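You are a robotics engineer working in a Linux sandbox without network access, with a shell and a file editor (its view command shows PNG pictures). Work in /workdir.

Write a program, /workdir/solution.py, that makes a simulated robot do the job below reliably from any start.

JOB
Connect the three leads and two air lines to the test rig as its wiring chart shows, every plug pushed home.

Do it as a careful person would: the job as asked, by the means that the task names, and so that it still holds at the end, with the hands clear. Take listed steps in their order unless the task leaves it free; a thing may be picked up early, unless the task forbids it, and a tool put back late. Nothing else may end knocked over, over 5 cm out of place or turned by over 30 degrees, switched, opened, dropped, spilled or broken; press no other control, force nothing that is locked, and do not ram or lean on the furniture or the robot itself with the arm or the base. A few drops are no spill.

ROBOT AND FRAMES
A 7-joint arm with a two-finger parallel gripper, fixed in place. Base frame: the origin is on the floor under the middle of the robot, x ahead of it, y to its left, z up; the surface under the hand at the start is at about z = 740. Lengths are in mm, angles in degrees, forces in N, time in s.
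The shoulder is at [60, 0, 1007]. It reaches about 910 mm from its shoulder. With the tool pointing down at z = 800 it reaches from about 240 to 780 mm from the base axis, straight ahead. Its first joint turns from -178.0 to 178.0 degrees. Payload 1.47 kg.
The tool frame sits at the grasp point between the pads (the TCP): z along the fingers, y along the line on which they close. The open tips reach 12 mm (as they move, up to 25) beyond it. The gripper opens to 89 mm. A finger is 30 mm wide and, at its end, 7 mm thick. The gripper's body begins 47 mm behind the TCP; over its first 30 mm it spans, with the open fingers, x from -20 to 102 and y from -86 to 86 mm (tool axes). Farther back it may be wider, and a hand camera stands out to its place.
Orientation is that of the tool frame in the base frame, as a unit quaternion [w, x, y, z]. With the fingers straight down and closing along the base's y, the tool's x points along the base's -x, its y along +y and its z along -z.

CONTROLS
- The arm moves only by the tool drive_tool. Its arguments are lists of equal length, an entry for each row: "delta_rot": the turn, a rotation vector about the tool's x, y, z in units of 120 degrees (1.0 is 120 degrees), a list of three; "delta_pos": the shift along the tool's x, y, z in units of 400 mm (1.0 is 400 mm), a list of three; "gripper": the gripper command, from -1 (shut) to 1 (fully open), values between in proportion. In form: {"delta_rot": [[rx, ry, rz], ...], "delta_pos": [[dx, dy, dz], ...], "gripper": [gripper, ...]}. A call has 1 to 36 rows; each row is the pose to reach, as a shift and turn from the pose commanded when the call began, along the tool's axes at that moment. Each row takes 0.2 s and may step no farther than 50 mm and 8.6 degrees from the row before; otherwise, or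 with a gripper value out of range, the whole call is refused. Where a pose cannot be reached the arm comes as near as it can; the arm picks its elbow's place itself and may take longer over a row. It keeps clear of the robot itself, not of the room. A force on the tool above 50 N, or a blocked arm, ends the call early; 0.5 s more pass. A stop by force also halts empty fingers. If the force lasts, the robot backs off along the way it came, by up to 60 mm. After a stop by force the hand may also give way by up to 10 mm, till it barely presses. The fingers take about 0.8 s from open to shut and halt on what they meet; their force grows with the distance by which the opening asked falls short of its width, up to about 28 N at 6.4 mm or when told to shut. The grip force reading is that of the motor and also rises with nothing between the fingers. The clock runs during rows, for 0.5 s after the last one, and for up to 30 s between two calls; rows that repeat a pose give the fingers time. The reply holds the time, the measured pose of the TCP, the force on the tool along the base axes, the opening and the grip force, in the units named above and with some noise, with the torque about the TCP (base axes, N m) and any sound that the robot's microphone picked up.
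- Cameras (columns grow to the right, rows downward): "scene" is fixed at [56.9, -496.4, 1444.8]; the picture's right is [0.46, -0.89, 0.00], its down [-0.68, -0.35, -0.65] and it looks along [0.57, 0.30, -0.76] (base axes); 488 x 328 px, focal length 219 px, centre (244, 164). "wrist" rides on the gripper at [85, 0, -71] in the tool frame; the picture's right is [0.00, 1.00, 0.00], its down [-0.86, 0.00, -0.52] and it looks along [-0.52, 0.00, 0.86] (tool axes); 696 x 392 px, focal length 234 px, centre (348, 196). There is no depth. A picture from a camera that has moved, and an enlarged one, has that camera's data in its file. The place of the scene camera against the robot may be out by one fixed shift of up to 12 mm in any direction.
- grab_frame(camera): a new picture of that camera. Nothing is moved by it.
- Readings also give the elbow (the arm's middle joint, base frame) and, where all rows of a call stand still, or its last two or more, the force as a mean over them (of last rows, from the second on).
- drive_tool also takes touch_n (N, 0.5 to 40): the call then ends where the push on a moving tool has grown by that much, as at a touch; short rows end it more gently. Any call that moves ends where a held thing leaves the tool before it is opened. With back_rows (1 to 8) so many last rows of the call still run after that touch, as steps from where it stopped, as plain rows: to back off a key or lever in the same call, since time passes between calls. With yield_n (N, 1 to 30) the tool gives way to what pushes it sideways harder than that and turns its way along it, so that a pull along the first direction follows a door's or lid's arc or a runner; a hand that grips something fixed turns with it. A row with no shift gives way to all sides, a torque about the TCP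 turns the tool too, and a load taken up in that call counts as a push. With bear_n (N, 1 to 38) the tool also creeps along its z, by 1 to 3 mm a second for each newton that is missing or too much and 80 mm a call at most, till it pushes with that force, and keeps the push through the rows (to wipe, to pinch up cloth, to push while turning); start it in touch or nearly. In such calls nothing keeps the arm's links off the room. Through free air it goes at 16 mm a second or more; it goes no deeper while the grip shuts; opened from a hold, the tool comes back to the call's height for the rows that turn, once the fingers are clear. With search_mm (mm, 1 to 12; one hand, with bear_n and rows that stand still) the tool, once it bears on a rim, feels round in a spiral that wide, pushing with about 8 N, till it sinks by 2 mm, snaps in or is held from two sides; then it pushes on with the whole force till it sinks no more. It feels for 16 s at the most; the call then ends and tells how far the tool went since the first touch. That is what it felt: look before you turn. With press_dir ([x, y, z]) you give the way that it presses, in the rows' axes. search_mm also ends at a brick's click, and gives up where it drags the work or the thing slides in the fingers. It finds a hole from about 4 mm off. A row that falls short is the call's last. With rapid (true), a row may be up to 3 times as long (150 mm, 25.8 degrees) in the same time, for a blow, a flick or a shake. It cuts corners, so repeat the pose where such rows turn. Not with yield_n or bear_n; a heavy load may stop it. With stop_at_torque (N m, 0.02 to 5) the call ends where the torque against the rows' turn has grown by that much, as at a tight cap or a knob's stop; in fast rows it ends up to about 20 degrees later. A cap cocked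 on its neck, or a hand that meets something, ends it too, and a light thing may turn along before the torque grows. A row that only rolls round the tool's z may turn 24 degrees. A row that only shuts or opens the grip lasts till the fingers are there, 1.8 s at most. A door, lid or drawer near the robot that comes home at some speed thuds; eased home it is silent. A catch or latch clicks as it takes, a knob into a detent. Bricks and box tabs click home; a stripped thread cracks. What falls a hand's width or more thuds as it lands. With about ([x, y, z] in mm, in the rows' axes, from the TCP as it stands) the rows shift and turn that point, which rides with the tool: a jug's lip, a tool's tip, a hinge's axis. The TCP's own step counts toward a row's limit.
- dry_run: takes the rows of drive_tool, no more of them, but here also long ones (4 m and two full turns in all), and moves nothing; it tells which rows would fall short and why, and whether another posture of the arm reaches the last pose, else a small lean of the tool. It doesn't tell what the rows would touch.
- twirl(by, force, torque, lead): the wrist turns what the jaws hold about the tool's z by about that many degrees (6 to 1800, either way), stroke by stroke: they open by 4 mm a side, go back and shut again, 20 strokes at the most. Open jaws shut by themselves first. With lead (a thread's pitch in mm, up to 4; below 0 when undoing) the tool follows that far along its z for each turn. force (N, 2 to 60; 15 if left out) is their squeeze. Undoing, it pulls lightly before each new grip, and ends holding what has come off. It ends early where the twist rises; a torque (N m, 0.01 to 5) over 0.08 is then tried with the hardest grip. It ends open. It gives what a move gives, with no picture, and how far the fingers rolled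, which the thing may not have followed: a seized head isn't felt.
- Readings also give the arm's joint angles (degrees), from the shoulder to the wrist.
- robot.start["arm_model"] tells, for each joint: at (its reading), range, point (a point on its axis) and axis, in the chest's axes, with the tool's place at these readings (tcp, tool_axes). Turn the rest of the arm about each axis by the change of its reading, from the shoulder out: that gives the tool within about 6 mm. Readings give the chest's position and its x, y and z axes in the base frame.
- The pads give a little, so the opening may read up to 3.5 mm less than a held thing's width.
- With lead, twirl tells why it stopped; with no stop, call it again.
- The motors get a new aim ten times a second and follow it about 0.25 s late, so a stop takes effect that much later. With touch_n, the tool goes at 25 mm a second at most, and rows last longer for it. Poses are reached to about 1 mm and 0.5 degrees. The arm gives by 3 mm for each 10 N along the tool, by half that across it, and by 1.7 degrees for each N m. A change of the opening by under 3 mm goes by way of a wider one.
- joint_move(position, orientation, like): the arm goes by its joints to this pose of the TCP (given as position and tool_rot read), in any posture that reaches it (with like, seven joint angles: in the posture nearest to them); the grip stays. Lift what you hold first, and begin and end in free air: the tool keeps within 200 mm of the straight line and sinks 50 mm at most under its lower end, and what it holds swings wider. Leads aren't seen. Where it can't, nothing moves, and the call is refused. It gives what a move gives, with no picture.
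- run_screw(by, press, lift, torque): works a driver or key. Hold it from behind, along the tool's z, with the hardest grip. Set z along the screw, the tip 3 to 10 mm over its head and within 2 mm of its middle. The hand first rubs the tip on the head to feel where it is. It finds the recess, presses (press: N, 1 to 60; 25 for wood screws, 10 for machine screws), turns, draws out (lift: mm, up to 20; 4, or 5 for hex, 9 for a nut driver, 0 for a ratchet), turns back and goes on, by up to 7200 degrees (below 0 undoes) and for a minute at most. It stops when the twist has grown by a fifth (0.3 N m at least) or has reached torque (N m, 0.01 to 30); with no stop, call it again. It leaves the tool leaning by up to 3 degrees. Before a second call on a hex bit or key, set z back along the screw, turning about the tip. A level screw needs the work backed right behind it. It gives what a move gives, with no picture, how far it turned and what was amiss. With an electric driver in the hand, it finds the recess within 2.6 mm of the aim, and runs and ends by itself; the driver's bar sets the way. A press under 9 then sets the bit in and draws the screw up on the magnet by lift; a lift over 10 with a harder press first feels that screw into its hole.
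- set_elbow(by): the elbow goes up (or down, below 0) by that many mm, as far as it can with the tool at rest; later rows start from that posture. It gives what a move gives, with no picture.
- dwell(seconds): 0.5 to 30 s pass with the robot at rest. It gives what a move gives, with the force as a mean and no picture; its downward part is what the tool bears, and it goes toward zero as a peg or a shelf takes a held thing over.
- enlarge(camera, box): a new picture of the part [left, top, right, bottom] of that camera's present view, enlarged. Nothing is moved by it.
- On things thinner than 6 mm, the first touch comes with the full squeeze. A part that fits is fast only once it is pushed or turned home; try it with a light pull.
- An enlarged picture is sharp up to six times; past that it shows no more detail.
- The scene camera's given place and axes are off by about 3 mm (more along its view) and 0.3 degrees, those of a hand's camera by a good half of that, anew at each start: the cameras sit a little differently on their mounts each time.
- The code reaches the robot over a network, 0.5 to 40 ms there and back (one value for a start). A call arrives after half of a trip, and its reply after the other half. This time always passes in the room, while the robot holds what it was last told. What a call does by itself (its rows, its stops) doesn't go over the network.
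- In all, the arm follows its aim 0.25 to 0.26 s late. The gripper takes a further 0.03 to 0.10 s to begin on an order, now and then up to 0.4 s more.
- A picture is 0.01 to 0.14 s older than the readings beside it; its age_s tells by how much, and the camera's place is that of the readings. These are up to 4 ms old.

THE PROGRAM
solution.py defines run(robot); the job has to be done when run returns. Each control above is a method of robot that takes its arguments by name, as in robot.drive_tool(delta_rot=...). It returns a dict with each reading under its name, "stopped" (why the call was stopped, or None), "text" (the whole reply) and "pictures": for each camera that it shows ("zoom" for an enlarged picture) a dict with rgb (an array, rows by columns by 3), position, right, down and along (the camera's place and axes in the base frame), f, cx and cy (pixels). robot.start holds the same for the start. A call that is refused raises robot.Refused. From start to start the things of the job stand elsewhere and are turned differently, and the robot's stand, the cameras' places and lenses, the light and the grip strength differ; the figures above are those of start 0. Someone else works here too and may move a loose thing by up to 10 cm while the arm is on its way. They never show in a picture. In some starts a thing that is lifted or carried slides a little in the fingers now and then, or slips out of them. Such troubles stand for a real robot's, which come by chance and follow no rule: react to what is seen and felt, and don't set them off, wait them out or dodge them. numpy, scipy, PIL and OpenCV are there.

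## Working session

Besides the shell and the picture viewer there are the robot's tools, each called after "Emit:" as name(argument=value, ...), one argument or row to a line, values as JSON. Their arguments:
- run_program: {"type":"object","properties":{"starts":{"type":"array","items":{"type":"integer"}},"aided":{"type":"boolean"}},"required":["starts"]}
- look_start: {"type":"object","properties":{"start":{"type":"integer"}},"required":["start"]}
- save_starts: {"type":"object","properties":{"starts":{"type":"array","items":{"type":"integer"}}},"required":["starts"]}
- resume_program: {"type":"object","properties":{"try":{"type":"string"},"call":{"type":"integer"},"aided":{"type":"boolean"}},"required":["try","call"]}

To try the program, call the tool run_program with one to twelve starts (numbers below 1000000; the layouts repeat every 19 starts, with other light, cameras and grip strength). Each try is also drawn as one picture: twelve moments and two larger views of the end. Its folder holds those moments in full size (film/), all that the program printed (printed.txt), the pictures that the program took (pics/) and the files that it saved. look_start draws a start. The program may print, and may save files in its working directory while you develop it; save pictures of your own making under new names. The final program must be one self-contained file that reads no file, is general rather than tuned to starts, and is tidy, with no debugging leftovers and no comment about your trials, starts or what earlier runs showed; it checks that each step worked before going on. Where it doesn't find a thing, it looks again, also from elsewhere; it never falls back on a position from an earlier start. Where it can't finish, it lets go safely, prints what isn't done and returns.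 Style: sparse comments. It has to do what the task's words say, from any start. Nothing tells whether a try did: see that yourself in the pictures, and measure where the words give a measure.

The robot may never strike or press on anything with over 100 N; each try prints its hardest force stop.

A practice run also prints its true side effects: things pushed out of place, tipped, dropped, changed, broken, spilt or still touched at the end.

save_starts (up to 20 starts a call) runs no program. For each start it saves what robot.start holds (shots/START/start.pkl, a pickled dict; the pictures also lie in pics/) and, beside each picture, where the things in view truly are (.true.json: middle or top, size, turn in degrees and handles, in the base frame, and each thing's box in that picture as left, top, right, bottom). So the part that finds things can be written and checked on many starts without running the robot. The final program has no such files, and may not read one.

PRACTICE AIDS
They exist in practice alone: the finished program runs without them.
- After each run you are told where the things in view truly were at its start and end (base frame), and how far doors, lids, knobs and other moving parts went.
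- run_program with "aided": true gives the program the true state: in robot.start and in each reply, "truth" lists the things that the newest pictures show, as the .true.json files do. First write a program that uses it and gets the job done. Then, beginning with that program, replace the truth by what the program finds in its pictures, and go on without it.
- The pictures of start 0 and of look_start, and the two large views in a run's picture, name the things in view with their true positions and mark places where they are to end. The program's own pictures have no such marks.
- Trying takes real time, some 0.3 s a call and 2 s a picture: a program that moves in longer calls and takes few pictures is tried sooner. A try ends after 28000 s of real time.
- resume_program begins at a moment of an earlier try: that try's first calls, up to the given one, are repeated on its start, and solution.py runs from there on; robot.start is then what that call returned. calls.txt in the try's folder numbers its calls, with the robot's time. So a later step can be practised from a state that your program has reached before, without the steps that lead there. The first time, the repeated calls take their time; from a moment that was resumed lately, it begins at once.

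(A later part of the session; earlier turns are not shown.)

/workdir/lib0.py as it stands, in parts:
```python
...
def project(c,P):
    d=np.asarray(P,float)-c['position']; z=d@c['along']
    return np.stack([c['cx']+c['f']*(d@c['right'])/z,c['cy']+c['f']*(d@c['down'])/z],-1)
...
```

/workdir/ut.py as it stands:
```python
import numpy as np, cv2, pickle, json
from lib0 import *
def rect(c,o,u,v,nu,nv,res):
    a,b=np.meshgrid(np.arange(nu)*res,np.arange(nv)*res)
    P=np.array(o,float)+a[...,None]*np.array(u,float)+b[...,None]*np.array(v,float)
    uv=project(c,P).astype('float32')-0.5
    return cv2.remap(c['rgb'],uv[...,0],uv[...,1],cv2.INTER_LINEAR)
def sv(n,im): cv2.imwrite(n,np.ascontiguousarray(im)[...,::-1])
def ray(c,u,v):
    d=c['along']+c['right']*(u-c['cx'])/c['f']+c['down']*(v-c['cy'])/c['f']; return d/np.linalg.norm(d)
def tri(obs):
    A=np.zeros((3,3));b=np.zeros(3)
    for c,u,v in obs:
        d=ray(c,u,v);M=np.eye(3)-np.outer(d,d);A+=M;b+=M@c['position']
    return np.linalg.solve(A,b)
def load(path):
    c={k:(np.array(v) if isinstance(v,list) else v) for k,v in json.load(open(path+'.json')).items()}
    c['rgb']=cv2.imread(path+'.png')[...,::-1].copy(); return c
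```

Emit:
run_program(
  starts=[10,11,12,13,14,15,16,17,18],
  aided=true,
)

```text
start 10: the program ran to its end; ended at 18 s after 19 calls; force stops 0; side effects: none; picture: runs/008_start10/film.png
truly, at the start (base frame, mm): green lead middle [361.0, 351.0, 743.0]; green plug middle [307.0, 262.0, 747.0], turned 164.0 degrees; green plug middle [360.0, 247.0, 747.0], turned 164.0 degrees; yellow lead middle [482.0, 382.0, 744.0]; yellow plug middle [410.0, 316.0, 747.0], turned 150.0 degrees; yellow plug middle [456.0, 273.0, 747.0], turned 157.0 degrees; orange lead middle [522.0, 401.0, 744.0]; orange plug middle [555.0, 302.0, 747.0], turned -152.0 degrees; orange plug middle [599.0, 333.0, 747.0], turned -146.0 degrees; black air line middle [339.0, -311.0, 743.0]; black plug middle [285.0, -225.0, 747.0], turned 17.0 degrees; black plug middle [338.0, -210.0, 747.0], turned 17.0 degrees; blue air line middle [658.0, -398.0, 743.0]; blue plug middle [629.0, -301.0, 747.0], turned 1.0 degrees; blue plug middle [684.0, -300.0, 747.0], turned 1.0 degrees
truly, at the end (base frame, mm): green lead middle [361.0, 351.0, 743.0]; green plug middle [307.0, 262.0, 747.0], turned 164.0 degrees; green plug middle [360.0, 247.0, 747.0], turned 164.0 degrees; yellow lead middle [482.0, 382.0, 744.0]; yellow plug middle [410.0, 316.0, 747.0], turned 150.0 degrees; yellow plug middle [456.0, 273.0, 747.0], turned 157.0 degrees; orange lead middle [522.0, 401.0, 744.0]; orange plug middle [555.0, 302.0, 747.0], turned -152.0 degrees; orange plug middle [599.0, 333.0, 747.0], turned -146.0 degrees; black air line middle [339.0, -311.0, 743.0]; black plug middle [285.0, -225.0, 747.0], turned 17.0 degrees; black plug middle [338.0, -210.0, 747.0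], turned 17.0 degrees; blue air line middle [658.0, -398.0, 743.0]; blue plug middle [629.0, -301.0, 747.0], turned 1.0 degrees; blue plug middle [684.0, -300.0, 747.0], turned 1.0 degrees; wiring chart middle [776.0, 34.0, 873.0], turned -98.0 degrees

start 11: the program ran to its end; ended at 16 s after 19 calls; force stops 0; side effects: none; picture: runs/008_start11/film.png
truly, at the start (base frame, mm): green lead middle [337.0, 202.0, 743.0]; green plug middle [332.0, 98.0, 747.0], turned -167.0 degrees; green plug middle [386.0, 110.0, 747.0], turned -167.0 degrees; yellow lead middle [450.0, 265.0, 743.0]; yellow plug middle [441.0, 161.0, 747.0], turned -169.0 degrees; yellow plug middle [495.0, 171.0, 747.0], turned -169.0 degrees; orange lead middle [670.0, 310.0, 743.0]; orange plug middle [655.0, 208.0, 747.0], turned -173.0 degrees; orange plug middle [710.0, 215.0, 747.0], turned -173.0 degrees; black air line middle [384.0, -382.0, 743.0]; black plug middle [362.0, -283.0, 747.0], turned -3.0 degrees; black plug middle [417.0, -286.0, 747.0], turned -3.0 degrees; blue air line middle [451.0, -504.0, 743.0]; blue plug middle [475.0, -405.0, 747.0], turned 2.0 degrees; wiring chart middle [730.0, -129.0, 873.0], turned -108.0 degrees
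truly, at the end (base frame, mm): green lead middle [337.0, 202.0, 743.0]; green plug middle [332.0, 98.0, 747.0], turned -167.0 degrees; green plug middle [386.0, 110.0, 747.0], turned -167.0 degrees; yellow lead middle [450.0, 265.0, 743.0]; yellow plug middle [441.0, 161.0, 747.0], turned -169.0 degrees; yellow plug middle [495.0, 171.0, 747.0], turned -169.0 degrees; orange lead middle [670.0, 310.0, 743.0]; orange plug middle [655.0, 208.0, 747.0], turned -173.0 degrees; orange plug middle [710.0, 215.0, 747.0], turned -173.0 degrees; black air line middle [384.0, -382.0, 743.0]; black plug middle [362.0, -283.0, 747.0], turned -3.0 degrees; black plug middle [417.0, -286.0, 747.0], turned -3.0 degrees; blue air line middle [451.0, -504.0, 743.0]; blue plug middle [424.0, -407.0, 747.0], turned -1.0 degrees; blue plug middle [475.0, -405.0, 747.0], turned 2.0 degrees; wiring chart middle [730.0, -129.0, 873.0], turned -108.0 degrees

start 12: the program ran to its end; ended at 17 s after 19 calls; force stops 0; side effects: none; picture: runs/008_start12/film.png
truly, at the start (base frame, mm): green lead middle [330.0, 303.0, 743.0]; green plug middle [288.0, 208.0, 747.0], turned 171.0 degrees; green plug middle [342.0, 199.0, 747.0], turned 171.0 degrees; yellow lead middle [422.0, 318.0, 743.0]; yellow plug middle [428.0, 214.0, 747.0], turned -161.0 degrees; yellow plug middle [480.0, 232.0, 747.0], turned -161.0 degrees; orange lead middle [520.0, 398.0, 743.0]; orange plug middle [474.0, 305.0, 747.0], turned 169.0 degrees; orange plug middle [527.0, 294.0, 747.0], turned 169.0 degrees; black air line middle [329.0, -363.0, 743.0]; black plug middle [353.0, -264.0, 747.0], turned 2.0 degrees; blue air line middle [614.0, -423.0, 743.0]; blue plug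 middle [605.0, -322.0, 747.0], turned -11.0 degrees; blue plug middle [660.0, -332.0, 747.0], turned -11.0 degrees; wiring chart middle [732.0, 49.0, 873.0], turned -89.0 degrees
truly, at the end (base frame, mm): green lead middle [330.0, 303.0, 743.0]; green plug middle [288.0, 208.0, 747.0], turned 171.0 degrees; green plug middle [342.0, 199.0, 747.0], turned 171.0 degrees; yellow lead middle [422.0, 318.0, 743.0]; yellow plug middle [428.0, 214.0, 747.0], turned -161.0 degrees; yellow plug middle [480.0, 232.0, 747.0], turned -161.0 degrees; orange lead middle [520.0, 398.0, 743.0]; orange plug middle [474.0, 305.0, 747.0], turned 169.0 degrees; orange plug middle [527.0, 294.0, 747.0], turned 169.0 degrees; black air line middle [329.0, -363.0, 743.0]; black plug middle [298.0, -267.0, 747.0], turned 2.0 degrees; black plug middle [353.0, -264.0, 747.0], turned 2.0 degrees; blue air line middle [614.0, -423.0, 743.0]; blue plug middle [605.0, -322.0, 747.0], turned -11.0 degrees; blue plug middle [660.0, -332.0, 747.0], turned -11.0 degrees; wiring chart middle [732.0, 49.0, 873.0], turned -89.0 degrees

start 13: the program ran to its end; ended at 16 s after 19 calls; force stops 0; side effects: none; picture: runs/008_start13/film.png
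truly, at the start (base frame, mm): green lead middle [460.0, 299.0, 744.0]; green plug middle [388.0, 223.0, 747.0], turned 152.0 degrees; green plug middle [438.0, 197.0, 747.0], turned 153.0 degrees; yellow lead middle [516.0, 297.0, 744.0]; yellow plug middle [490.0, 196.0, 747.0], turned -180.0 degrees; yellow plug middle [544.0, 197.0, 747.0], turned -179.0 degrees; orange lead middle [668.0, 340.0, 743.0]; orange plug middle [624.0, 246.0, 747.0], turned 170.0 degrees; orange plug middle [678.0, 237.0, 747.0], turned 170.0 degrees; black air line middle [531.0, -488.0, 743.0]; black plug middle [493.0, -394.0, 747.0], turned 6.0 degrees; black plug middle [548.0, -388.0, 747.0], turned 6.0 degrees; blue air line middle [614.0, -527.0, 743.0]; blue plug middle [633.0, -427.0, 747.0], turned -26.0 degrees; blue plug middle [683.0, -451.0, 747.0], turned -26.0 degrees
truly, at the end (base frame, mm): green lead middle [460.0, 299.0, 744.0]; green plug middle [388.0, 223.0, 747.0], turned 152.0 degrees; green plug middle [438.0, 197.0, 747.0], turned 153.0 degrees; yellow lead middle [516.0, 297.0, 744.0]; yellow plug middle [490.0, 196.0, 747.0], turned -180.0 degrees; yellow plug middle [544.0, 197.0, 747.0], turned -179.0 degrees; orange lead middle [668.0, 340.0, 743.0]; orange plug middle [624.0, 246.0, 747.0], turned 170.0 degrees; orange plug middle [678.0, 237.0, 747.0], turned 170.0 degrees; black air line middle [531.0, -488.0, 743.0]; black plug middle [493.0, -394.0, 747.0], turned 6.0 degrees; black plug middle [548.0, -388.0, 747.0], turned 6.0 degrees; blue air line middle [614.0, -527.0, 743.0]; blue plug middle [633.0, -427.0, 747.0], turned -26.0 degrees; blue plug middle [683.0, -451.0, 747.0], turned -26.0 degrees

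start 14: the program ran to its end; ended at 17 s after 19 calls; force stops 0; side effects: none; picture: runs/008_start14/film.png
truly, at the start (base frame, mm): green lead middle [354.0, 334.0, 743.0]; green plug middle [344.0, 230.0, 747.0], turned -170.0 degrees; green plug middle [398.0, 239.0, 747.0], turned -170.0 degrees; yellow lead middle [519.0, 321.0, 743.0]; yellow plug middle [454.0, 240.0, 747.0], turned 157.0 degrees; yellow plug middle [505.0, 219.0, 747.0], turned 157.0 degrees; orange lead middle [716.0, 244.0, 743.0]; orange plug middle [651.0, 163.0, 747.0], turned 157.0 degrees; orange plug middle [702.0, 141.0, 747.0], turned 157.0 degrees; black air line middle [412.0, -384.0, 743.0]; black plug middle [431.0, -284.0, 747.0], turned -26.0 degrees; black plug middle [480.0, -308.0, 747.0], turned -26.0 degrees; blue air line middle [598.0, -465.0, 743.0]; blue plug middle [547.0, -376.0, 747.0], turned 14.0 degrees; blue plug middle [601.0, -363.0, 747.0], turned 14.0 degrees; wiring chart middle [775.0, -130.0, 873.0], turned -84.0 degrees
truly, at the end (base frame, mm): green lead middle [354.0, 334.0, 743.0]; green plug middle [344.0, 230.0, 747.0], turned -170.0 degrees; green plug middle [398.0, 239.0, 747.0], turned -170.0 degrees; yellow lead middle [519.0, 321.0, 743.0]; yellow plug middle [454.0, 240.0, 747.0], turned 157.0 degrees; yellow plug middle [505.0, 219.0, 747.0], turned 157.0 degrees; orange lead middle [716.0, 244.0, 743.0]; orange plug middle [651.0, 163.0, 747.0], turned 157.0 degrees; orange plug middle [702.0, 141.0, 747.0], turned 157.0 degrees; black air line middle [412.0, -384.0, 743.0]; black plug middle [431.0, -284.0, 747.0], turned -26.0 degrees; black plug middle [480.0, -308.0, 747.0], turned -26.0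 degrees; blue air line middle [598.0, -465.0, 743.0]; blue plug middle [547.0, -376.0, 747.0], turned 14.0 degrees; blue plug middle [601.0, -363.0, 747.0], turned 14.0 degrees; wiring chart middle [775.0, -130.0, 873.0], turned -84.0 degrees

start 15: the program ran to its end; ended at 17 s after 19 calls; force stops 0; side effects: none; picture: runs/008_start15/film.png
truly, at the start (base frame, mm): green lead middle [485.0, 163.0, 743.0]; green plug middle [432.0, 73.0, 747.0], turned 165.0 degrees; green plug middle [485.0, 59.0, 747.0], turned 165.0 degrees; yellow lead middle [545.0, 283.0, 744.0]; yellow plug middle [500.0, 189.0, 747.0], turned 170.0 degrees; yellow plug middle [554.0, 179.0, 747.0], turned 170.0 degrees; orange lead middle [600.0, 193.0, 743.0]; orange plug middle [620.0, 91.0, 747.0], turned -153.0 degrees; orange plug middle [669.0, 116.0, 747.0], turned -154.0 degrees; black air line middle [446.0, -508.0, 743.0]; black plug middle [453.0, -407.0, 747.0], turned -19.0 degrees; black plug middle [505.0, -425.0, 747.0], turned -19.0 degrees; blue air line middle [596.0, -597.0, 743.0]; blue plug middle [546.0, -508.0, 747.0], turned 14.0 degrees; blue plug middle [599.0, -495.0, 747.0], turned 14.0 degrees; wiring chart middle [731.0, -260.0, 873.0], turned -89.0 degrees
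truly, at the end (base frame, mm): green lead middle [485.0, 163.0, 743.0]; green plug middle [432.0, 73.0, 747.0], turned 165.0 degrees; green plug middle [485.0, 59.0, 747.0], turned 165.0 degrees; yellow lead middle [545.0, 283.0, 744.0]; yellow plug middle [500.0, 189.0, 747.0], turned 170.0 degrees; yellow plug middle [554.0, 179.0, 747.0], turned 170.0 degrees; orange lead middle [600.0, 193.0, 743.0]; orange plug middle [620.0, 91.0, 747.0], turned -153.0 degrees; orange plug middle [669.0, 116.0, 747.0], turned -154.0 degrees; black air line middle [446.0, -508.0, 743.0]; black plug middle [453.0, -407.0, 747.0], turned -19.0 degrees; black plug middle [505.0, -425.0, 747.0], turned -19.0 degrees; blue air line middle [596.0, -597.0, 743.0]; blue plug middle [546.0, -508.0, 747.0], turned 14.0 degrees; blue plug middle [599.0, -495.0, 747.0], turned 14.0 degrees

start 16: the program ran to its end; ended at 16 s after 19 calls; force stops 0; side effects: none; picture: runs/008_start16/film.png
truly, at the start (base frame, mm): green lead middle [337.0, 217.0, 743.0]; green plug middle [329.0, 113.0, 747.0], turned -169.0 degrees; green plug middle [383.0, 123.0, 747.0], turned -169.0 degrees; yellow lead middle [382.0, 338.0, 743.0]; yellow plug middle [400.0, 235.0, 747.0], turned -155.0 degrees; yellow plug middle [449.0, 259.0, 747.0], turned -155.0 degrees; orange lead middle [598.0, 242.0, 743.0]; orange plug middle [577.0, 141.0, 747.0], turned -176.0 degrees; orange plug middle [632.0, 144.0, 747.0], turned -176.0 degrees; black air line middle [444.0, -380.0, 743.0]; black plug middle [378.0, -302.0, 747.0], turned 25.0 degrees; black plug middle [428.0, -279.0, 747.0], turned 25.0 degrees; blue air line middle [576.0, -479.0, 743.0]; blue plug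 middle [504.0, -406.0, 747.0], turned 29.0 degrees; blue plug middle [552.0, -380.0, 747.0], turned 29.0 degrees; wiring chart middle [744.0, -120.0, 873.0], turned -90.0 degrees
truly, at the end (base frame, mm): green lead middle [337.0, 217.0, 743.0]; green plug middle [329.0, 113.0, 747.0], turned -169.0 degrees; green plug middle [383.0, 123.0, 747.0], turned -169.0 degrees; yellow lead middle [382.0, 338.0, 743.0]; yellow plug middle [400.0, 235.0, 747.0], turned -155.0 degrees; yellow plug middle [449.0, 259.0, 747.0], turned -155.0 degrees; orange lead middle [598.0, 242.0, 743.0]; orange plug middle [577.0, 141.0, 747.0], turned -176.0 degrees; orange plug middle [632.0, 144.0, 747.0], turned -176.0 degrees; black air line middle [444.0, -380.0, 743.0]; black plug middle [378.0, -302.0, 747.0], turned 25.0 degrees; black plug middle [428.0, -279.0, 747.0], turned 25.0 degrees; blue air line middle [576.0, -479.0, 743.0]; blue plug middle [504.0, -406.0, 747.0], turned 29.0 degrees; blue plug middle [552.0, -380.0, 747.0], turned 29.0 degrees; wiring chart middle [744.0, -120.0, 873.0], turned -90.0 degrees

start 17: the program ran to its end; ended at 18 s after 19 calls; force stops 0; side effects: none; picture: runs/008_start17/film.png
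truly, at the start (base frame, mm): green lead middle [364.0, 418.0, 743.0]; green plug middle [337.0, 317.0, 747.0], turned -179.0 degrees; green plug middle [393.0, 318.0, 747.0], turned -180.0 degrees; yellow lead middle [357.0, 307.0, 743.0]; yellow plug middle [341.0, 205.0, 747.0], turned -173.0 degrees; yellow plug middle [396.0, 211.0, 747.0], turned -173.0 degrees; orange lead middle [473.0, 370.0, 743.0]; orange plug middle [476.0, 266.0, 747.0], turned -163.0 degrees; orange plug middle [529.0, 282.0, 747.0], turned -163.0 degrees; blue air line middle [604.0, -397.0, 743.0]; blue plug middle [620.0, -296.0, 747.0], turned 7.0 degrees
truly, at the end (base frame, mm): green lead middle [364.0, 418.0, 743.0]; green plug middle [337.0, 317.0, 747.0], turned -179.0 degrees; green plug middle [393.0, 318.0, 747.0], turned -180.0 degrees; yellow lead middle [357.0, 307.0, 743.0]; yellow plug middle [341.0, 205.0, 747.0], turned -173.0 degrees; yellow plug middle [396.0, 211.0, 747.0], turned -173.0 degrees; orange lead middle [473.0, 370.0, 743.0]; orange plug middle [476.0, 266.0, 747.0], turned -163.0 degrees; orange plug middle [529.0, 282.0, 747.0], turned -163.0 degrees; black air line middle [439.0, -415.0, 743.0]; black plug middle [387.0, -328.0, 747.0], turned 15.0 degrees; black plug middle [440.0, -313.0, 747.0], turned 15.0 degrees; blue air line middle [604.0, -397.0, 743.0]; blue plug middle [565.0, -302.0, 747.0], turned 7.0 degrees; blue plug middle [620.0, -296.0, 747.0], turned 7.0 degrees; wiring chart middle [703.0, 7.0, 873.0], turned -96.0 degrees

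start 18: the program ran to its end; ended at 18 s after 19 calls; force stops 0; side effects: none; picture: runs/008_start18/film.png
truly, at the start (base frame, mm): green lead middle [373.0, 284.0, 743.0]; green plug middle [332.0, 188.0, 747.0], turned 172.0 degrees; green plug middle [387.0, 181.0, 747.0], turned 172.0 degrees; yellow lead middle [477.0, 337.0, 743.0]; yellow plug middle [428.0, 246.0, 747.0], turned 167.0 degrees; yellow plug middle [481.0, 233.0, 747.0], turned 167.0 degrees; orange lead middle [644.0, 307.0, 743.0]; orange plug middle [584.0, 221.0, 747.0], turned 161.0 degrees; orange plug middle [636.0, 203.0, 747.0], turned 161.0 degrees; black air line middle [351.0, -386.0, 743.0]; black plug middle [343.0, -285.0, 747.0], turned 20.0 degrees; blue air line middle [410.0, -455.0, 745.0]; blue plug middle [445.0, -359.0, 747.0], turned -4.0 degrees
truly, at the end (base frame, mm): green lead middle [373.0, 284.0, 743.0]; green plug middle [332.0, 188.0, 747.0], turned 172.0 degrees; green plug middle [387.0, 181.0, 747.0], turned 172.0 degrees; yellow lead middle [477.0, 337.0, 743.0]; yellow plug middle [428.0, 246.0, 747.0], turned 167.0 degrees; yellow plug middle [481.0, 233.0, 747.0], turned 167.0 degrees; orange lead middle [644.0, 307.0, 743.0]; orange plug middle [584.0, 221.0, 747.0], turned 161.0 degrees; orange plug middle [636.0, 203.0, 747.0], turned 161.0 degrees; black air line middle [351.0, -386.0, 743.0]; black plug middle [292.0, -304.0, 747.0], turned 20.0 degrees; black plug middle [343.0, -285.0, 747.0], turned 20.0 degrees; blue air line middle [410.0, -455.0, 745.0]; blue plug middle [390.0, -355.0, 747.0], turned -4.0 degrees; blue plug middle [445.0, -359.0, 747.0], turned -4.0 degrees
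```

```bash
cd /workdir; cat >> ut.py <<'EOF'
def ds(i):
    D=pickle.load(open(f'runs/{"007" if i<10 else "008"}_start{i}/log.pkl','rb')); o={}
    for d in D: o.setdefault(d['tag'],[]).append(d)
    return o
def things(c):
    T=c['truth']; return T['things'] if isinstance(T,dict) else T
def grid(ims,cols):
    h=max(i.shape[0] for i in ims); w=max(i.shape[1] for i in ims)
    W=np.zeros((h*((len(ims)+cols-1)//cols),w*cols,3),'uint8')
    for k,i in enumerate(ims): W[(k//cols)*h:(k//cols)*h+i.shape[0],(k%cols)*w:(k%cols)*w+i.shape[1]]=i if i.ndim==3 else i[...,None]
    return W
EOF
python3 - <<'EOF'
from ut import *
ims=[]
for i in range(19):
    D=ds(i)
    L=rect(D['left'][0],[850,560,742],[0,-1,0],[-1,0,0],250,260,2.5)
    R=rect(D['right'][0],[850,-65,742],[0,-1,0],[-1,0,0],250,260,2.5)
    im=np.hstack([L,R]).copy(); cv2.putText(im,str(i),(5,15),0,0.5,(255,0,0))
    for x in (250,300): cv2.line(im,(240,int((850-x)/2.5)),(260,int((850-x)/2.5)),(255,0,0))
    ims.append(im)
ims.append(cv2.resize(ds(11)['chart'][0]['rgb'][::-1,::-1],(462,260)))
sv('v/a.png',grid(ims,4))
EOF
```

```text
(no output)
```

View /workdir/v/a.png

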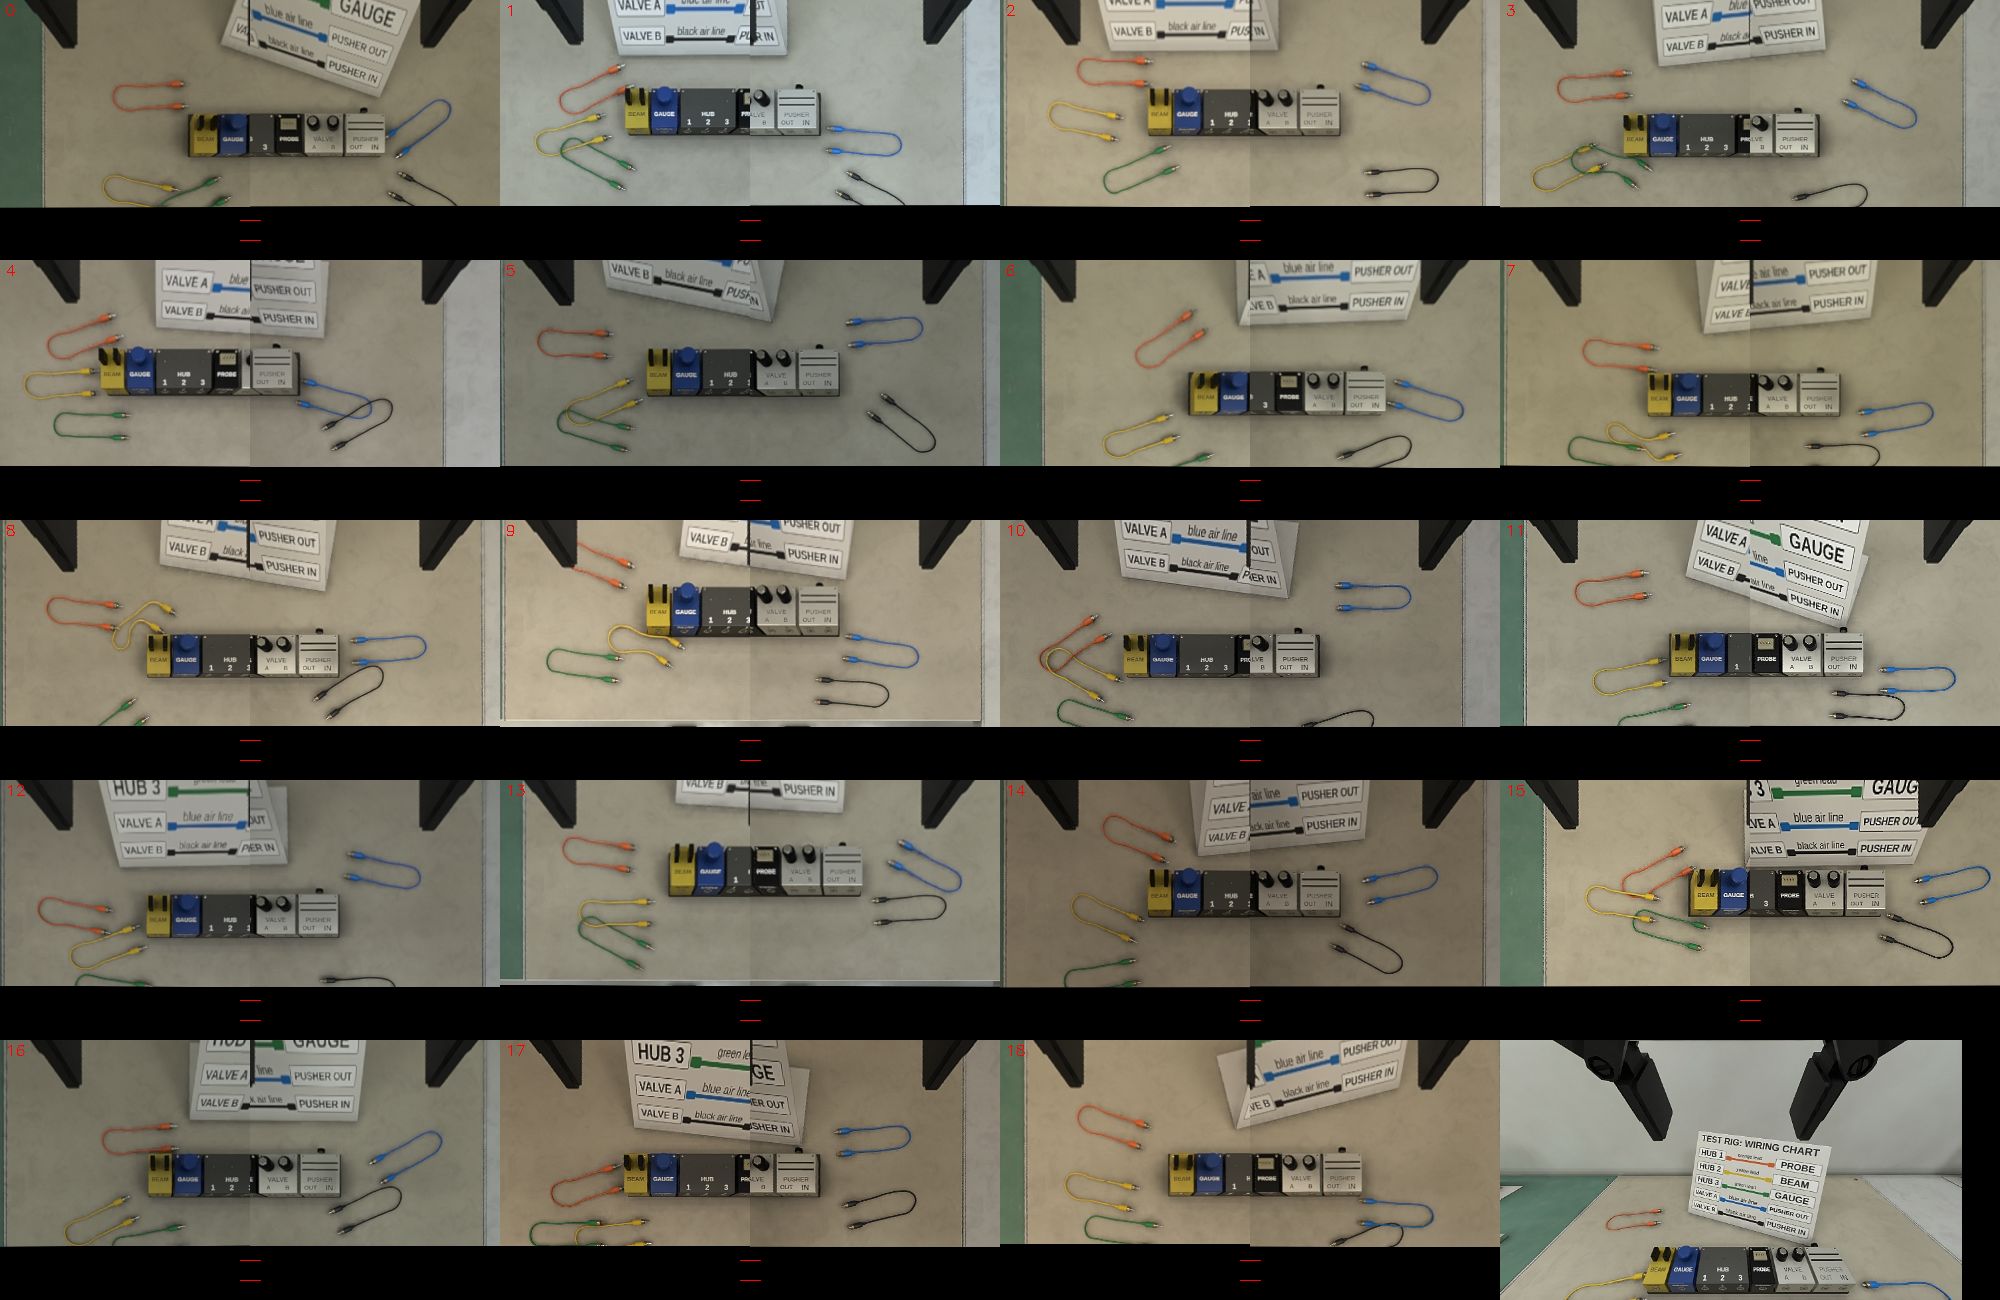

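```bash
cd /workdir
python3 - <<'EOF'
from ut import *
np.set_printoptions(precision=2,suppress=True,linewidth=200)
S={}
for i in range(19):
    D=ds(i)
    for tag in ('left','right','over'):
        c=D[tag][0]
        im=rect(c,[650,300,742],[0,-1,0],[-1,0,0],140,60,5).reshape(-1,3); im=im[im.sum(1)>0]
        ref=np.median(im,0)
        S.setdefault('table',[]).append(ref)
        for t in things(c):
            if 'plug' in t['name']:
                h=np.radians(t['yaw']+90); u=np.array([np.cos(h),np.sin(h),0])
                for nm,k in ((t['name'],-6),('brass',10.5)):
                    uv=project(c,np.array(t['centre'])+k*u)
                    if 5<uv[0]<690 and 5<uv[1]<230 and abs(uv[0]-348)<200:
                        px=cv2.getRectSubPix(c['rgb'],(1,1),(uv[0]-.5,uv[1]-.5))[0,0]
                        S.setdefault(nm,[]).append(px/ref)
for k,v in S.items():
    v=np.array(v); print(k,len(v),'p5',np.percentile(v,5,0),'med',np.median(v,0),'p95',np.percentile(v,95,0))
v=np.array(S['table']); print(v.min(0),v.max(0),(v[:,0]/v[:,2]).min(),(v[:,0]/v[:,2]).max())
sv('v/a.png',grid([ds(i)['chartzoom'][0]['rgb'][::-1,::-1] for i in (0,5)]+[ds(5)['face'][0]['rgb'][::-1,::-1],ds(9)['face'][1]['rgb'][::-1,::-1]],2))
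EOF
```

```text
table 57 p5 [110.  103.4  87. ] med [138. 129. 110.] p95 [162.2 154.  139.2]
green plug 56 p5 [0.33 0.72 0.48] med [0.41 0.85 0.59] p95 [0.5  0.91 0.69]
brass 323 p5 [0.4  0.36 0.28] med [0.78 0.75 0.7 ] p95 [1.29 1.27 1.26]
yellow plug 66 p5 [1.12 0.98 0.36] med [1.31 1.16 0.43] p95 [1.4  1.24 0.48]
orange plug 66 p5 [0.72 0.46 0.31] med [1.25 0.66 0.44] p95 [1.4  0.74 0.58]
black plug 61 p5 [0.21 0.23 0.26] med [0.36 0.38 0.44] p95 [0.5  0.52 0.61]
blue plug 64 p5 [0.22 0.59 1.1 ] med [0.31 0.75 1.4 ] p95 [0.45 0.87 1.59]
[100.  90.  74.] [172. 163. 155.] 1.0138888888888888 1.3846153846153846
```

View /workdir/v/a.png

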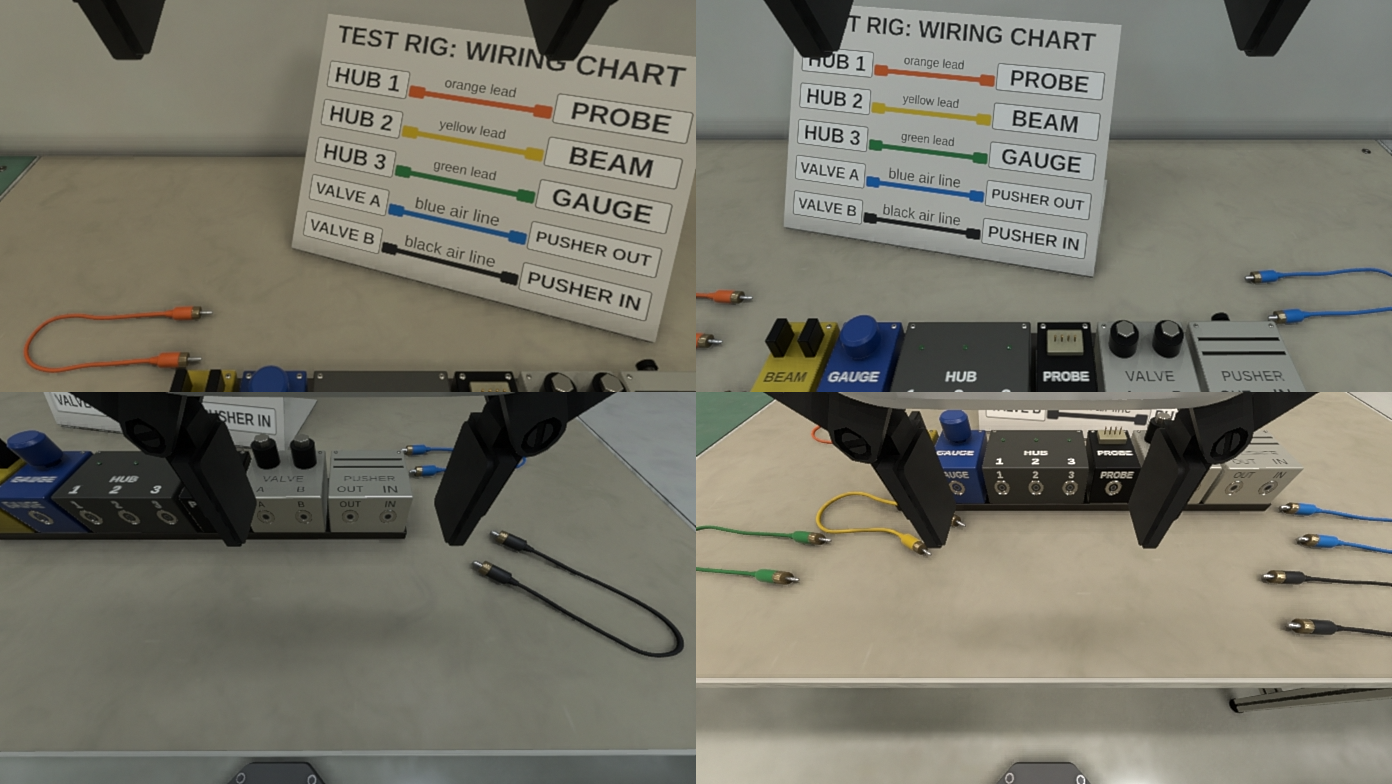

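```bash
cd /workdir; mkdir -p src; cat > src/a_base.py <<'EOF'
"""Wires the test rig: reads the chart, finds rig and plugs with the hand camera, and pushes every plug home."""
import itertools

import cv2
import numpy as np
from scipy.optimize import least_squares, linear_sum_assignment
from scipy.spatial.transform import Rotation

TABLE = 740.0
UP = np.array([0.0, 0.0, 1.0])
SHOULDER_X = 60.0

# Rig axes: s along the row of sockets from BEAM, d out of the socket face, h above the bench.
SOCKETS = {"BEAM": 0, "GAUGE": 59, "HUB 1": 112, "HUB 2": 152, "HUB 3": 192, "PROBE": 243,
           "VALVE A": 296, "VALVE B": 336, "PUSHER OUT": 385, "PUSHER IN": 425}
SOCKET_H = 36.0
RIG_BOXES = [((-38, -100, 0), (463, 5, 12)), ((-25, -92, 0), (446, 0, 62)),
             ((-20, -90, 0), (85, -40, 92)), ((220, -112, 0), (410, -40, 90))]

# Plug, measured back from the front of its collar.
RADIUS, COLLAR, BODY, BOOT = 7.0, 8.0, 30.0, 39.0
PIN = {"orange": 13.5, "yellow": 13.5, "green": 13.5, "blue": 8.5, "black": 8.5}
TINT = {"orange": (0.53, 0.28, 0.19), "yellow": (0.45, 0.40, 0.15), "green": (0.22, 0.46, 0.32),
        "blue": (0.13, 0.30, 0.57)}

TIP = 24.5
MAX_OPENING = 89.0


def unit(v):
    return v / np.linalg.norm(v, axis=-1, keepdims=True)


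def wrap(angle):
    return (angle + 180.0) % 360.0 - 180.0


def direction(heading, tilt=0.0):
    h, t = np.radians([heading, tilt])
    return np.array([np.cos(h) * np.cos(t), np.sin(h) * np.cos(t), np.sin(t)])


def tool_axes(yaw, pitch=0.0):
    """Fingers down and the camera behind them, facing along yaw; pitch swings the fingers forward."""
    return Rotation.from_euler("ZY", [yaw, -pitch], degrees=True).as_matrix() @ np.diag([-1.0, 1.0, -1.0])


def measured_pose(reading):
    w, x, y, z = reading["tool_rot"]
    return np.array(reading["position"], float), Rotation.from_quat([x, y, z, w]).as_matrix()


def corners(low, high):
    return np.array(list(itertools.product(*zip(low, high))), float)


def finger_boxes(opening):
    """Boxes round the two fingers and their links, in tool axes."""
    half = opening / 2
    tip = TIP - 12.5 * (max(opening - 30, 0) / 59) ** 2
    boxes = []
    for side in (-1, 1):
        for reach, out, top, bottom in ((15, 7, 12, 0), (15, 12, 38, 12), (17, 24, 54, 38), (18, 35, 72, 54)):
            inner = half if top < 60 else min(half, 15)
            boxes.append(((-reach, side * inner, tip - top), (reach, side * (half + out), tip - bottom)))
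    return boxes


class View:
    """A picture with its camera, and the tool's pose and opening when it was taken."""

    def __init__(self, picture, reading, mount=None):
        self.rgb = np.asarray(picture["rgb"], np.float32)
        self.f = float(picture["f"])
        self.centre = np.array([picture["cx"], picture["cy"]], float)
        self.size = np.array(self.rgb.shape[1::-1])
        self.given = (np.array(picture["position"], float),
                      Rotation.from_matrix(np.array([picture[k] for k in ("right", "down", "along")]).T).as_matrix())
        self.tcp, self.tool = measured_pose(reading)
        self.opening = reading["grip_width"]
        self.set_mount(np.zeros(6) if mount is None else mount)

    def set_mount(self, mount):
        """Corrects the camera by a shift and a turn (degrees) in its own axes."""
        place, axes = self.given
        self.place = place + axes @ mount[:3]
        self.axes = axes @ Rotation.from_rotvec(mount[3:], degrees=True).as_matrix()

    def project(self, points):
        q = (np.asarray(points, float) - self.place) @ self.axes
        return self.centre + self.f * q[..., :2] / np.maximum(q[..., 2:], 1e-3)

    def on_plane(self, pixels, point, normal=UP):
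        q = (np.asarray(pixels, float) - self.centre) / self.f
        rays = np.concatenate([q, np.ones_like(q[..., :1])], -1) @ self.axes.T
        return self.place + rays * (((point - self.place) @ normal) / (rays @ normal))[..., None]

    def covered(self, solids, margin=0):
        """Mask of the pixels behind convex solids, each given by its corners."""
        mask = np.zeros(self.rgb.shape[:2], np.uint8)
        for points in solids:
            depth = (points - self.place) @ self.axes[:, 2] - 10
            near, far = points[depth <= 0], points[depth > 0]
            if len(far):
                cuts = [a + (b - a) * da / (da - db) for a, da in zip(near, depth[depth <= 0])
                        for b, db in zip(far, depth[depth > 0])]
                pixels = self.project(np.vstack([far] + cuts))
                cv2.fillConvexPoly(mask, cv2.convexHull(pixels.astype(np.int32)), 1)
        return cv2.dilate(mask, np.ones((2 * margin + 1,) * 2, np.uint8)) > 0

    def hand(self, margin=3):
        boxes = finger_boxes(self.opening) + [((-20, -75, -110), (40, 75, -45))]
        return self.covered([self.tcp + corners(*box) @ self.tool.T for box in boxes], margin)


def sample(image, pixels, outside=0.0):
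    p = (np.asarray(pixels) - 0.5).astype(np.float32)
    grid = p if p.ndim == 3 else p.reshape(-1, p.shape[-2] if p.ndim > 1 else 1, 2)
    values = cv2.remap(image.astype(np.float32), grid[..., 0], grid[..., 1], cv2.INTER_LINEAR,
                       borderValue=(outside,) * 3)
    return values.reshape(p.shape[:-1] + image.shape[2:])


def plane_grid(origin, across, down, width, height, step):
    a, b = np.meshgrid(np.arange(0, width, step), np.arange(0, height, step))
    return origin + a[..., None] * np.asarray(across, float) + b[..., None] * np.asarray(down, float)


def bench_colour(view):
    grid = plane_grid(np.array([330.0, -400.0, TABLE]), (1, 0, 0), (0, 1, 0), 350, 700, 5)
    pixels = view.project(grid)
    return np.median(sample(view.rgb, pixels)[sample(~view.hand(), pixels) > 0.99], axis=0)


def likeness(rgb, bench, colour):
    """About 1 where a pixel has the lead's colour and 0 on the bench."""
    n = cv2.GaussianBlur(rgb, (0, 0), 0.6) / bench
    total = n.sum(-1)
    chroma = (n + 0.02) / (total[..., None] + 0.06) - 1 / 3
    if colour == "black":
        return np.clip((0.8 - total / 3) / 0.35, 0, 1) * np.clip((0.15 - np.linalg.norm(chroma, axis=-1)) / 0.05, 0, 1)
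    tint = np.array(TINT[colour]) - 1 / 3
    along = chroma @ tint / (tint @ tint)
    aside = np.linalg.norm(chroma - along[..., None] * tint, axis=-1) / np.linalg.norm(tint)
    return np.clip(along - 2.0 * np.maximum(aside - 0.12, 0), 0, 1).astype(np.float32)
EOF
cat > src/b_rig.py <<'EOF'


class Rig:
    def __init__(self, x, y, heading, bench_z=TABLE):
        self.heading = heading
        self.inward = direction(heading)
        self.origin = np.array([x, y, bench_z])
        self.axes = np.array([direction(heading - 90), -self.inward, UP])

    def point(self, *sdh):
        return self.origin + np.asarray(sdh[0] if len(sdh) == 1 else sdh, float) @ self.axes

    def local(self, points):
        return (points - self.origin) @ self.axes.T

    def socket(self, name):
        return self.point(SOCKETS[name], 0, SOCKET_H)

    def solids(self):
        return [self.point(corners(*box)) for box in RIG_BOXES]


def find_rig(view, bench):
    """Rough pose of the rig from the colours of its modules and the dark edge of its base."""
    free = ~view.hand()
    yellow, blue = (likeness(view.rgb, bench, c) * free for c in ("yellow", "blue"))
    dark = np.clip((0.9 - (view.rgb / bench).mean(-1)) / 0.4, 0, 1) * free * (1 - yellow) * (1 - blue)
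    maps = [cv2.GaussianBlur(m.astype(np.float32), (0, 0), 1.0) for m in (yellow, blue, dark)]
    grid = plane_grid(np.array([200.0, -700.0, TABLE + 62]), (1, 0, 0), (0, 1, 0), 700, 1400, 3)
    spots = []
    for m in maps[:2]:
        solid = cv2.erode((sample(m, view.project(grid)) > 0.5).astype(np.uint8), np.ones((7, 7), np.uint8))
        count, labels = cv2.connectedComponents(solid)
        spots.append([grid[labels == k].mean(0) for k in range(1, count)])

    def patch(s, d, h):
        return np.array([(a, b, h) for a in np.linspace(*s, 12) for b in np.linspace(*d, 5)])

    tests = [(0, 1, patch((-20, 20), (-35, -2), 62)), (0, -0.5, patch((32, 40), (-35, -2), 62)),
             (1, 1, patch((35, 83), (-35, -2), 62)), (1, -0.5, patch((12, 20), (-35, -2), 62)),
             (1, -0.5, patch((97, 105), (-35, -2), 62)), (2, 1, patch((98, 264), (-85, -2), 62)),
             (2, -0.5, patch((276, 284), (-35, -2), 62)), (2, 1, patch((0, 440), (4, 5), 5)),
             (2, -1, patch((0, 440), (9, 14), 0))]

    def score(pose):
        rig = Rig(*pose)
        return sum(w * sample(maps[k], view.project(rig.point(p))).mean() for k, w, p in tests)

    best = (2.2, None)
    for a, b in itertools.product(*spots):
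        if 35 < np.linalg.norm(b - a) < 85:
            rough = np.degrees(np.arctan2(b[1] - a[1], b[0] - a[0])) + 90
            poses = [np.array([*(a - back * direction(h))[:2], wrap(h)])
                     for h in rough + np.arange(-45, 46, 3) for back in range(0, 61, 10)]
            pose = max(poses, key=score)
            for size in (8, 4, 4, 2, 2, 1):
                pose = max((pose + np.array(k) * (size, size, size / 5) for k in itertools.product((0, -1, 1), repeat=3)),
                           key=score)
            best = max(best, (score(pose), pose), key=lambda item: item[0])
    return None if best[1] is None else Rig(*best[1])


def find_ring(view, rig, name, reach, hidden):
    """Pixel of a socket's middle: the point round which the face is most nearly a set of circles."""
    step, half = 0.25, reach + 11.0
    across = rig.axes[0]
    grid = plane_grid(rig.socket(name) - half * across + half * UP, across, -UP, 2 * half + 0.1, 2 * half + 0.1, step)
    pixels = view.project(grid)
    shade = np.log(sample(view.rgb.mean(-1), pixels) + 25).astype(np.float32)
    r = np.hypot(*np.mgrid[-44:45, -44:45]) * step
    score = 0
    for radius in np.arange(2.0, 9.6, 0.5):
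        inner, outer = (np.exp(-0.5 * ((r - radius - k) / 0.3) ** 2) for k in (-0.45, 0.45))
        kernel = (outer / outer.sum() - inner / inner.sum()).astype(np.float32)
        score = score + radius * cv2.matchTemplate(shade, kernel, cv2.TM_CCORR) ** 2
    i, j = np.unravel_index(score.argmax(), score.shape)
    if not (0 < i < len(score) - 1 and 0 < j < len(score) - 1) or score[i, j] < 5 * np.median(score):
        return None
    if sample(hidden, pixels[i:i + 89, j:j + 89], 1.0).max() > 0:
        return None
    di, dj = ((a - c) / (2 * (a - 2 * b + c)) for a, b, c in (score[i - 1:i + 2, j], score[i, j - 1:j + 2]))
    return view.project(grid[i + 44, j + 44] + step * (dj * across - di * UP))


def find_rings(view, rig, reach):
    hidden = view.hand(1)
    found = []
    for name in SOCKETS:
        sight = view.place - rig.socket(name)
        if -unit(sight) @ rig.inward > 0.45 and np.linalg.norm(sight) < 260:
            pixel = find_ring(view, rig, name, reach, hidden)
            if pixel is not None:
                found.append((view, name, pixel))
    return found


def fit_rig(rings, rig, mount):
    """Pose of the rig and error of the camera's mount that best explain the sockets seen."""
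    views = list({id(view): view for view, _, _ in rings}.values())

    def misses(x):
        for view in views:
            view.set_mount(x[4:])
        trial = Rig(*x[:4])
        return np.array([(view.project(trial.socket(name)) - pixel) * np.linalg.norm(view.place - trial.socket(name))
                         / view.f for view, name, pixel in rings])

    def residuals(x):
        soft = misses(x).ravel() / 0.15
        soft = np.sign(soft) * np.sqrt(np.log1p(soft ** 2))
        return np.concatenate([soft, [(x[3] - TABLE) / 1.0], x[4:7] / 2.0, x[7:] / 0.2])

    start = np.concatenate([rig.origin[:2], [rig.heading, rig.origin[2]], mount])
    rough = least_squares(lambda p: misses(np.concatenate([p, start[3:]])).ravel(), start[:3], loss="soft_l1").x
    x = least_squares(residuals, np.concatenate([rough, start[3:]])).x
    return Rig(*x[:4]), x[4:], np.linalg.norm(misses(x), axis=1)
EOF
cat > dev.py <<'EOF'
import glob
for f in sorted(glob.glob('/workdir/src/[a-y]_*.py')): exec(compile(open(f).read(),f,'exec'))
from ut import ds, things, grid, sv
import pickle, time
np.set_printoptions(precision=2,suppress=True,linewidth=200)
def V(d,mount=None): return View(d,dict(position=d['p'],tool_rot=d['q'],grip_width=d['w']),mount)
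EOF
cat > t1.py <<'EOF'
from dev import *
for i in range(19):
    D=ds(i); v=V(D['over'][0]); b=bench_colour(v); t=time.time(); rig=find_rig(v,b); t=time.time()-t
    if rig is None: print(i,None); continue
    rings=sum([find_rings(V(d),rig,8) for d in D['face']],[])
    r2,m,e=fit_rig(rings,rig,np.zeros(6))
    print(i,b,'%.1fs'%t,rig.origin[:2]-r2.origin[:2],'%.1f'%rig.heading,'|',r2.origin,'%.2f'%r2.heading,m,len(e),np.median(e).round(2),e.max().round(2))
EOF
python3 t1.py
```

```text
0 [132.66 124.34 101.46] 0.7s [ 6.54 -2.7 ] -0.2 | [457.09  62.23 740.2 ] 0.08 [-0.   -0.38  0.65  0.02 -0.02 -0.18] 6 0.1 0.15Traceback (most recent call last):
  File "/workdir/t1.py", line 6, in <module>
    r2,m,e=fit_rig(rings,rig,np.zeros(6))
           ~~~~~~~^^^^^^^^^^^^^^^^^^^^^^^
  File "/workdir/src/b_rig.py", line 116, in fit_rig
    return Rig(*x[:4]), x[4:], np.linalg.norm(misses(x), axis=1)
                               ~~~~~~~~~~~~~~^^^^^^^^^^^^^^^^^^^
    return sqrt(add.reduce(s, axis=axis, keepdims=keepdims))
                ~~~~~~~~~~^^^^^^^^^^^^^^^^^^^^^^^^^^^^^^^^^
numpy.exceptions.AxisError: axis 1 is out of bounds for array of dimension 1
```

```bash
cd /workdir; cat > t1.py <<'EOF'
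from dev import *
ims=[]
for i in range(19):
    D=ds(i); v=V(D['over'][0]); b=bench_colour(v); t=time.time(); rig=find_rig(v,b); t=time.time()-t
    if rig is None: print(i,None); continue
    rings=sum([find_rings(V(d),rig,10) for d in D['face']],[])
    if i in (0,1,9,13):
        w=V(D['face'][0]); im=w.rgb.copy(); m=w.hand(1); e=cv2.Canny(m.astype('uint8')*255,1,2)>0; im[e]=(255,0,0)
        m=w.covered(rig.solids()); e=cv2.Canny(m.astype('uint8')*255,1,2)>0; im[e]=(0,255,0)
        ims.append(im[::-1,::-1][:250].astype('uint8'))
    if len(rings)<2: print(i,rig.origin,rig.heading,'few'); continue
    r2,m,e=fit_rig(rings,rig,np.zeros(6))
    print(i,'%.1fs'%t,rig.origin[:2]-r2.origin[:2],'%.1f'%rig.heading,'|',r2.origin,'%.2f'%r2.heading,m,len(e),np.median(e).round(2),e.max().round(2))
sv('v/a.png',grid(ims,2))
EOF
python3 t1.py
```

```text
0 0.7s [ 6.54 -2.7 ] -0.2 | [457.09  62.23 740.2 ] 0.08 [-0.   -0.38  0.65  0.02 -0.02 -0.18] 6 0.1 0.15
1 [516.57 202.17 740.  ] 0.17264219440897371 few
2 [516.45 155.91 740.  ] -0.02059680658728663 few
3 1.0s [ 6.01 -7.06] -0.0 | [457.56 212.32 740.28] -0.00 [-0.   -0.55  0.95  0.03 -0.   -0.01] 5 0.06 0.12
4 [518.63 256.88 740.  ] -0.3463617507298977 few
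5 [515.17 159.31 740.  ] 0.15112460690620544 few
6 0.7s [ 7.57 -2.24] -0.1 | [460.77  61.91 740.46] -0.04 [-0.   -0.94  1.56  0.05  0.   -0.08] 6 0.04 0.14
7 0.7s [ 5.18 -6.14] -0.1 | [458.64 161.1  740.03] 0.07 [-0.   -0.14  0.11  0.01  0.01 -0.07] 6 0.09 0.19
8 0.8s [ 9.33 -6.41] -0.4 | [455.49 163.26 740.13] 0.17 [-0.   -0.27  0.44  0.01  0.   -0.11] 6 0.03 0.08
9 [568.07 160.21 740.  ] -0.6096122168116493 few
10 0.7s [ 6.4 -4.3] -0.1 | [456.71 211.68 740.03] 0.08 [ 0.   -0.09  0.11  0.   -0.02 -0.09] 5 0.08 0.21
11 0.7s [ 5.86 -7.08] 0.2 | [458.16 110.03 740.59] -0.01 [-0.   -1.19  2.02  0.06  0.03  0.09] 6 0.14 0.25
12 0.7s [ 5.29 -5.18] 0.2 | [455.02 163.14 740.58] 0.01 [-0.   -1.2   1.99  0.06  0.   -0.06] 6 0.09 0.14
13 [565.11 108.05 740.  ] -0.14840912494448727 few
14 [513.67 157.4  740.  ] -0.09255833258376922 few
15 [514.48  59.33 740.  ] -0.19495366496899463 few
16 0.8s [ 6.57 -6.62] 0.0 | [456.4  159.3  740.27] 0.05 [ 0.   -0.57  0.93  0.03 -0.02 -0.09] 6 0.05 0.08
17 0.8s [10.11 -2.38] -0.7 | [457.27 210.13 740.18] 0.04 [-0.01 -0.36  0.61  0.02 -0.03 -0.17] 5 0.07 0.09
18 0.9s [ 8.98 -4.34] -2.1 | [460.58 112.06 739.52] 0.04 [-0.    1.01 -1.63 -0.05 -0.01  0.  ] 5 0.04 0.06
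```

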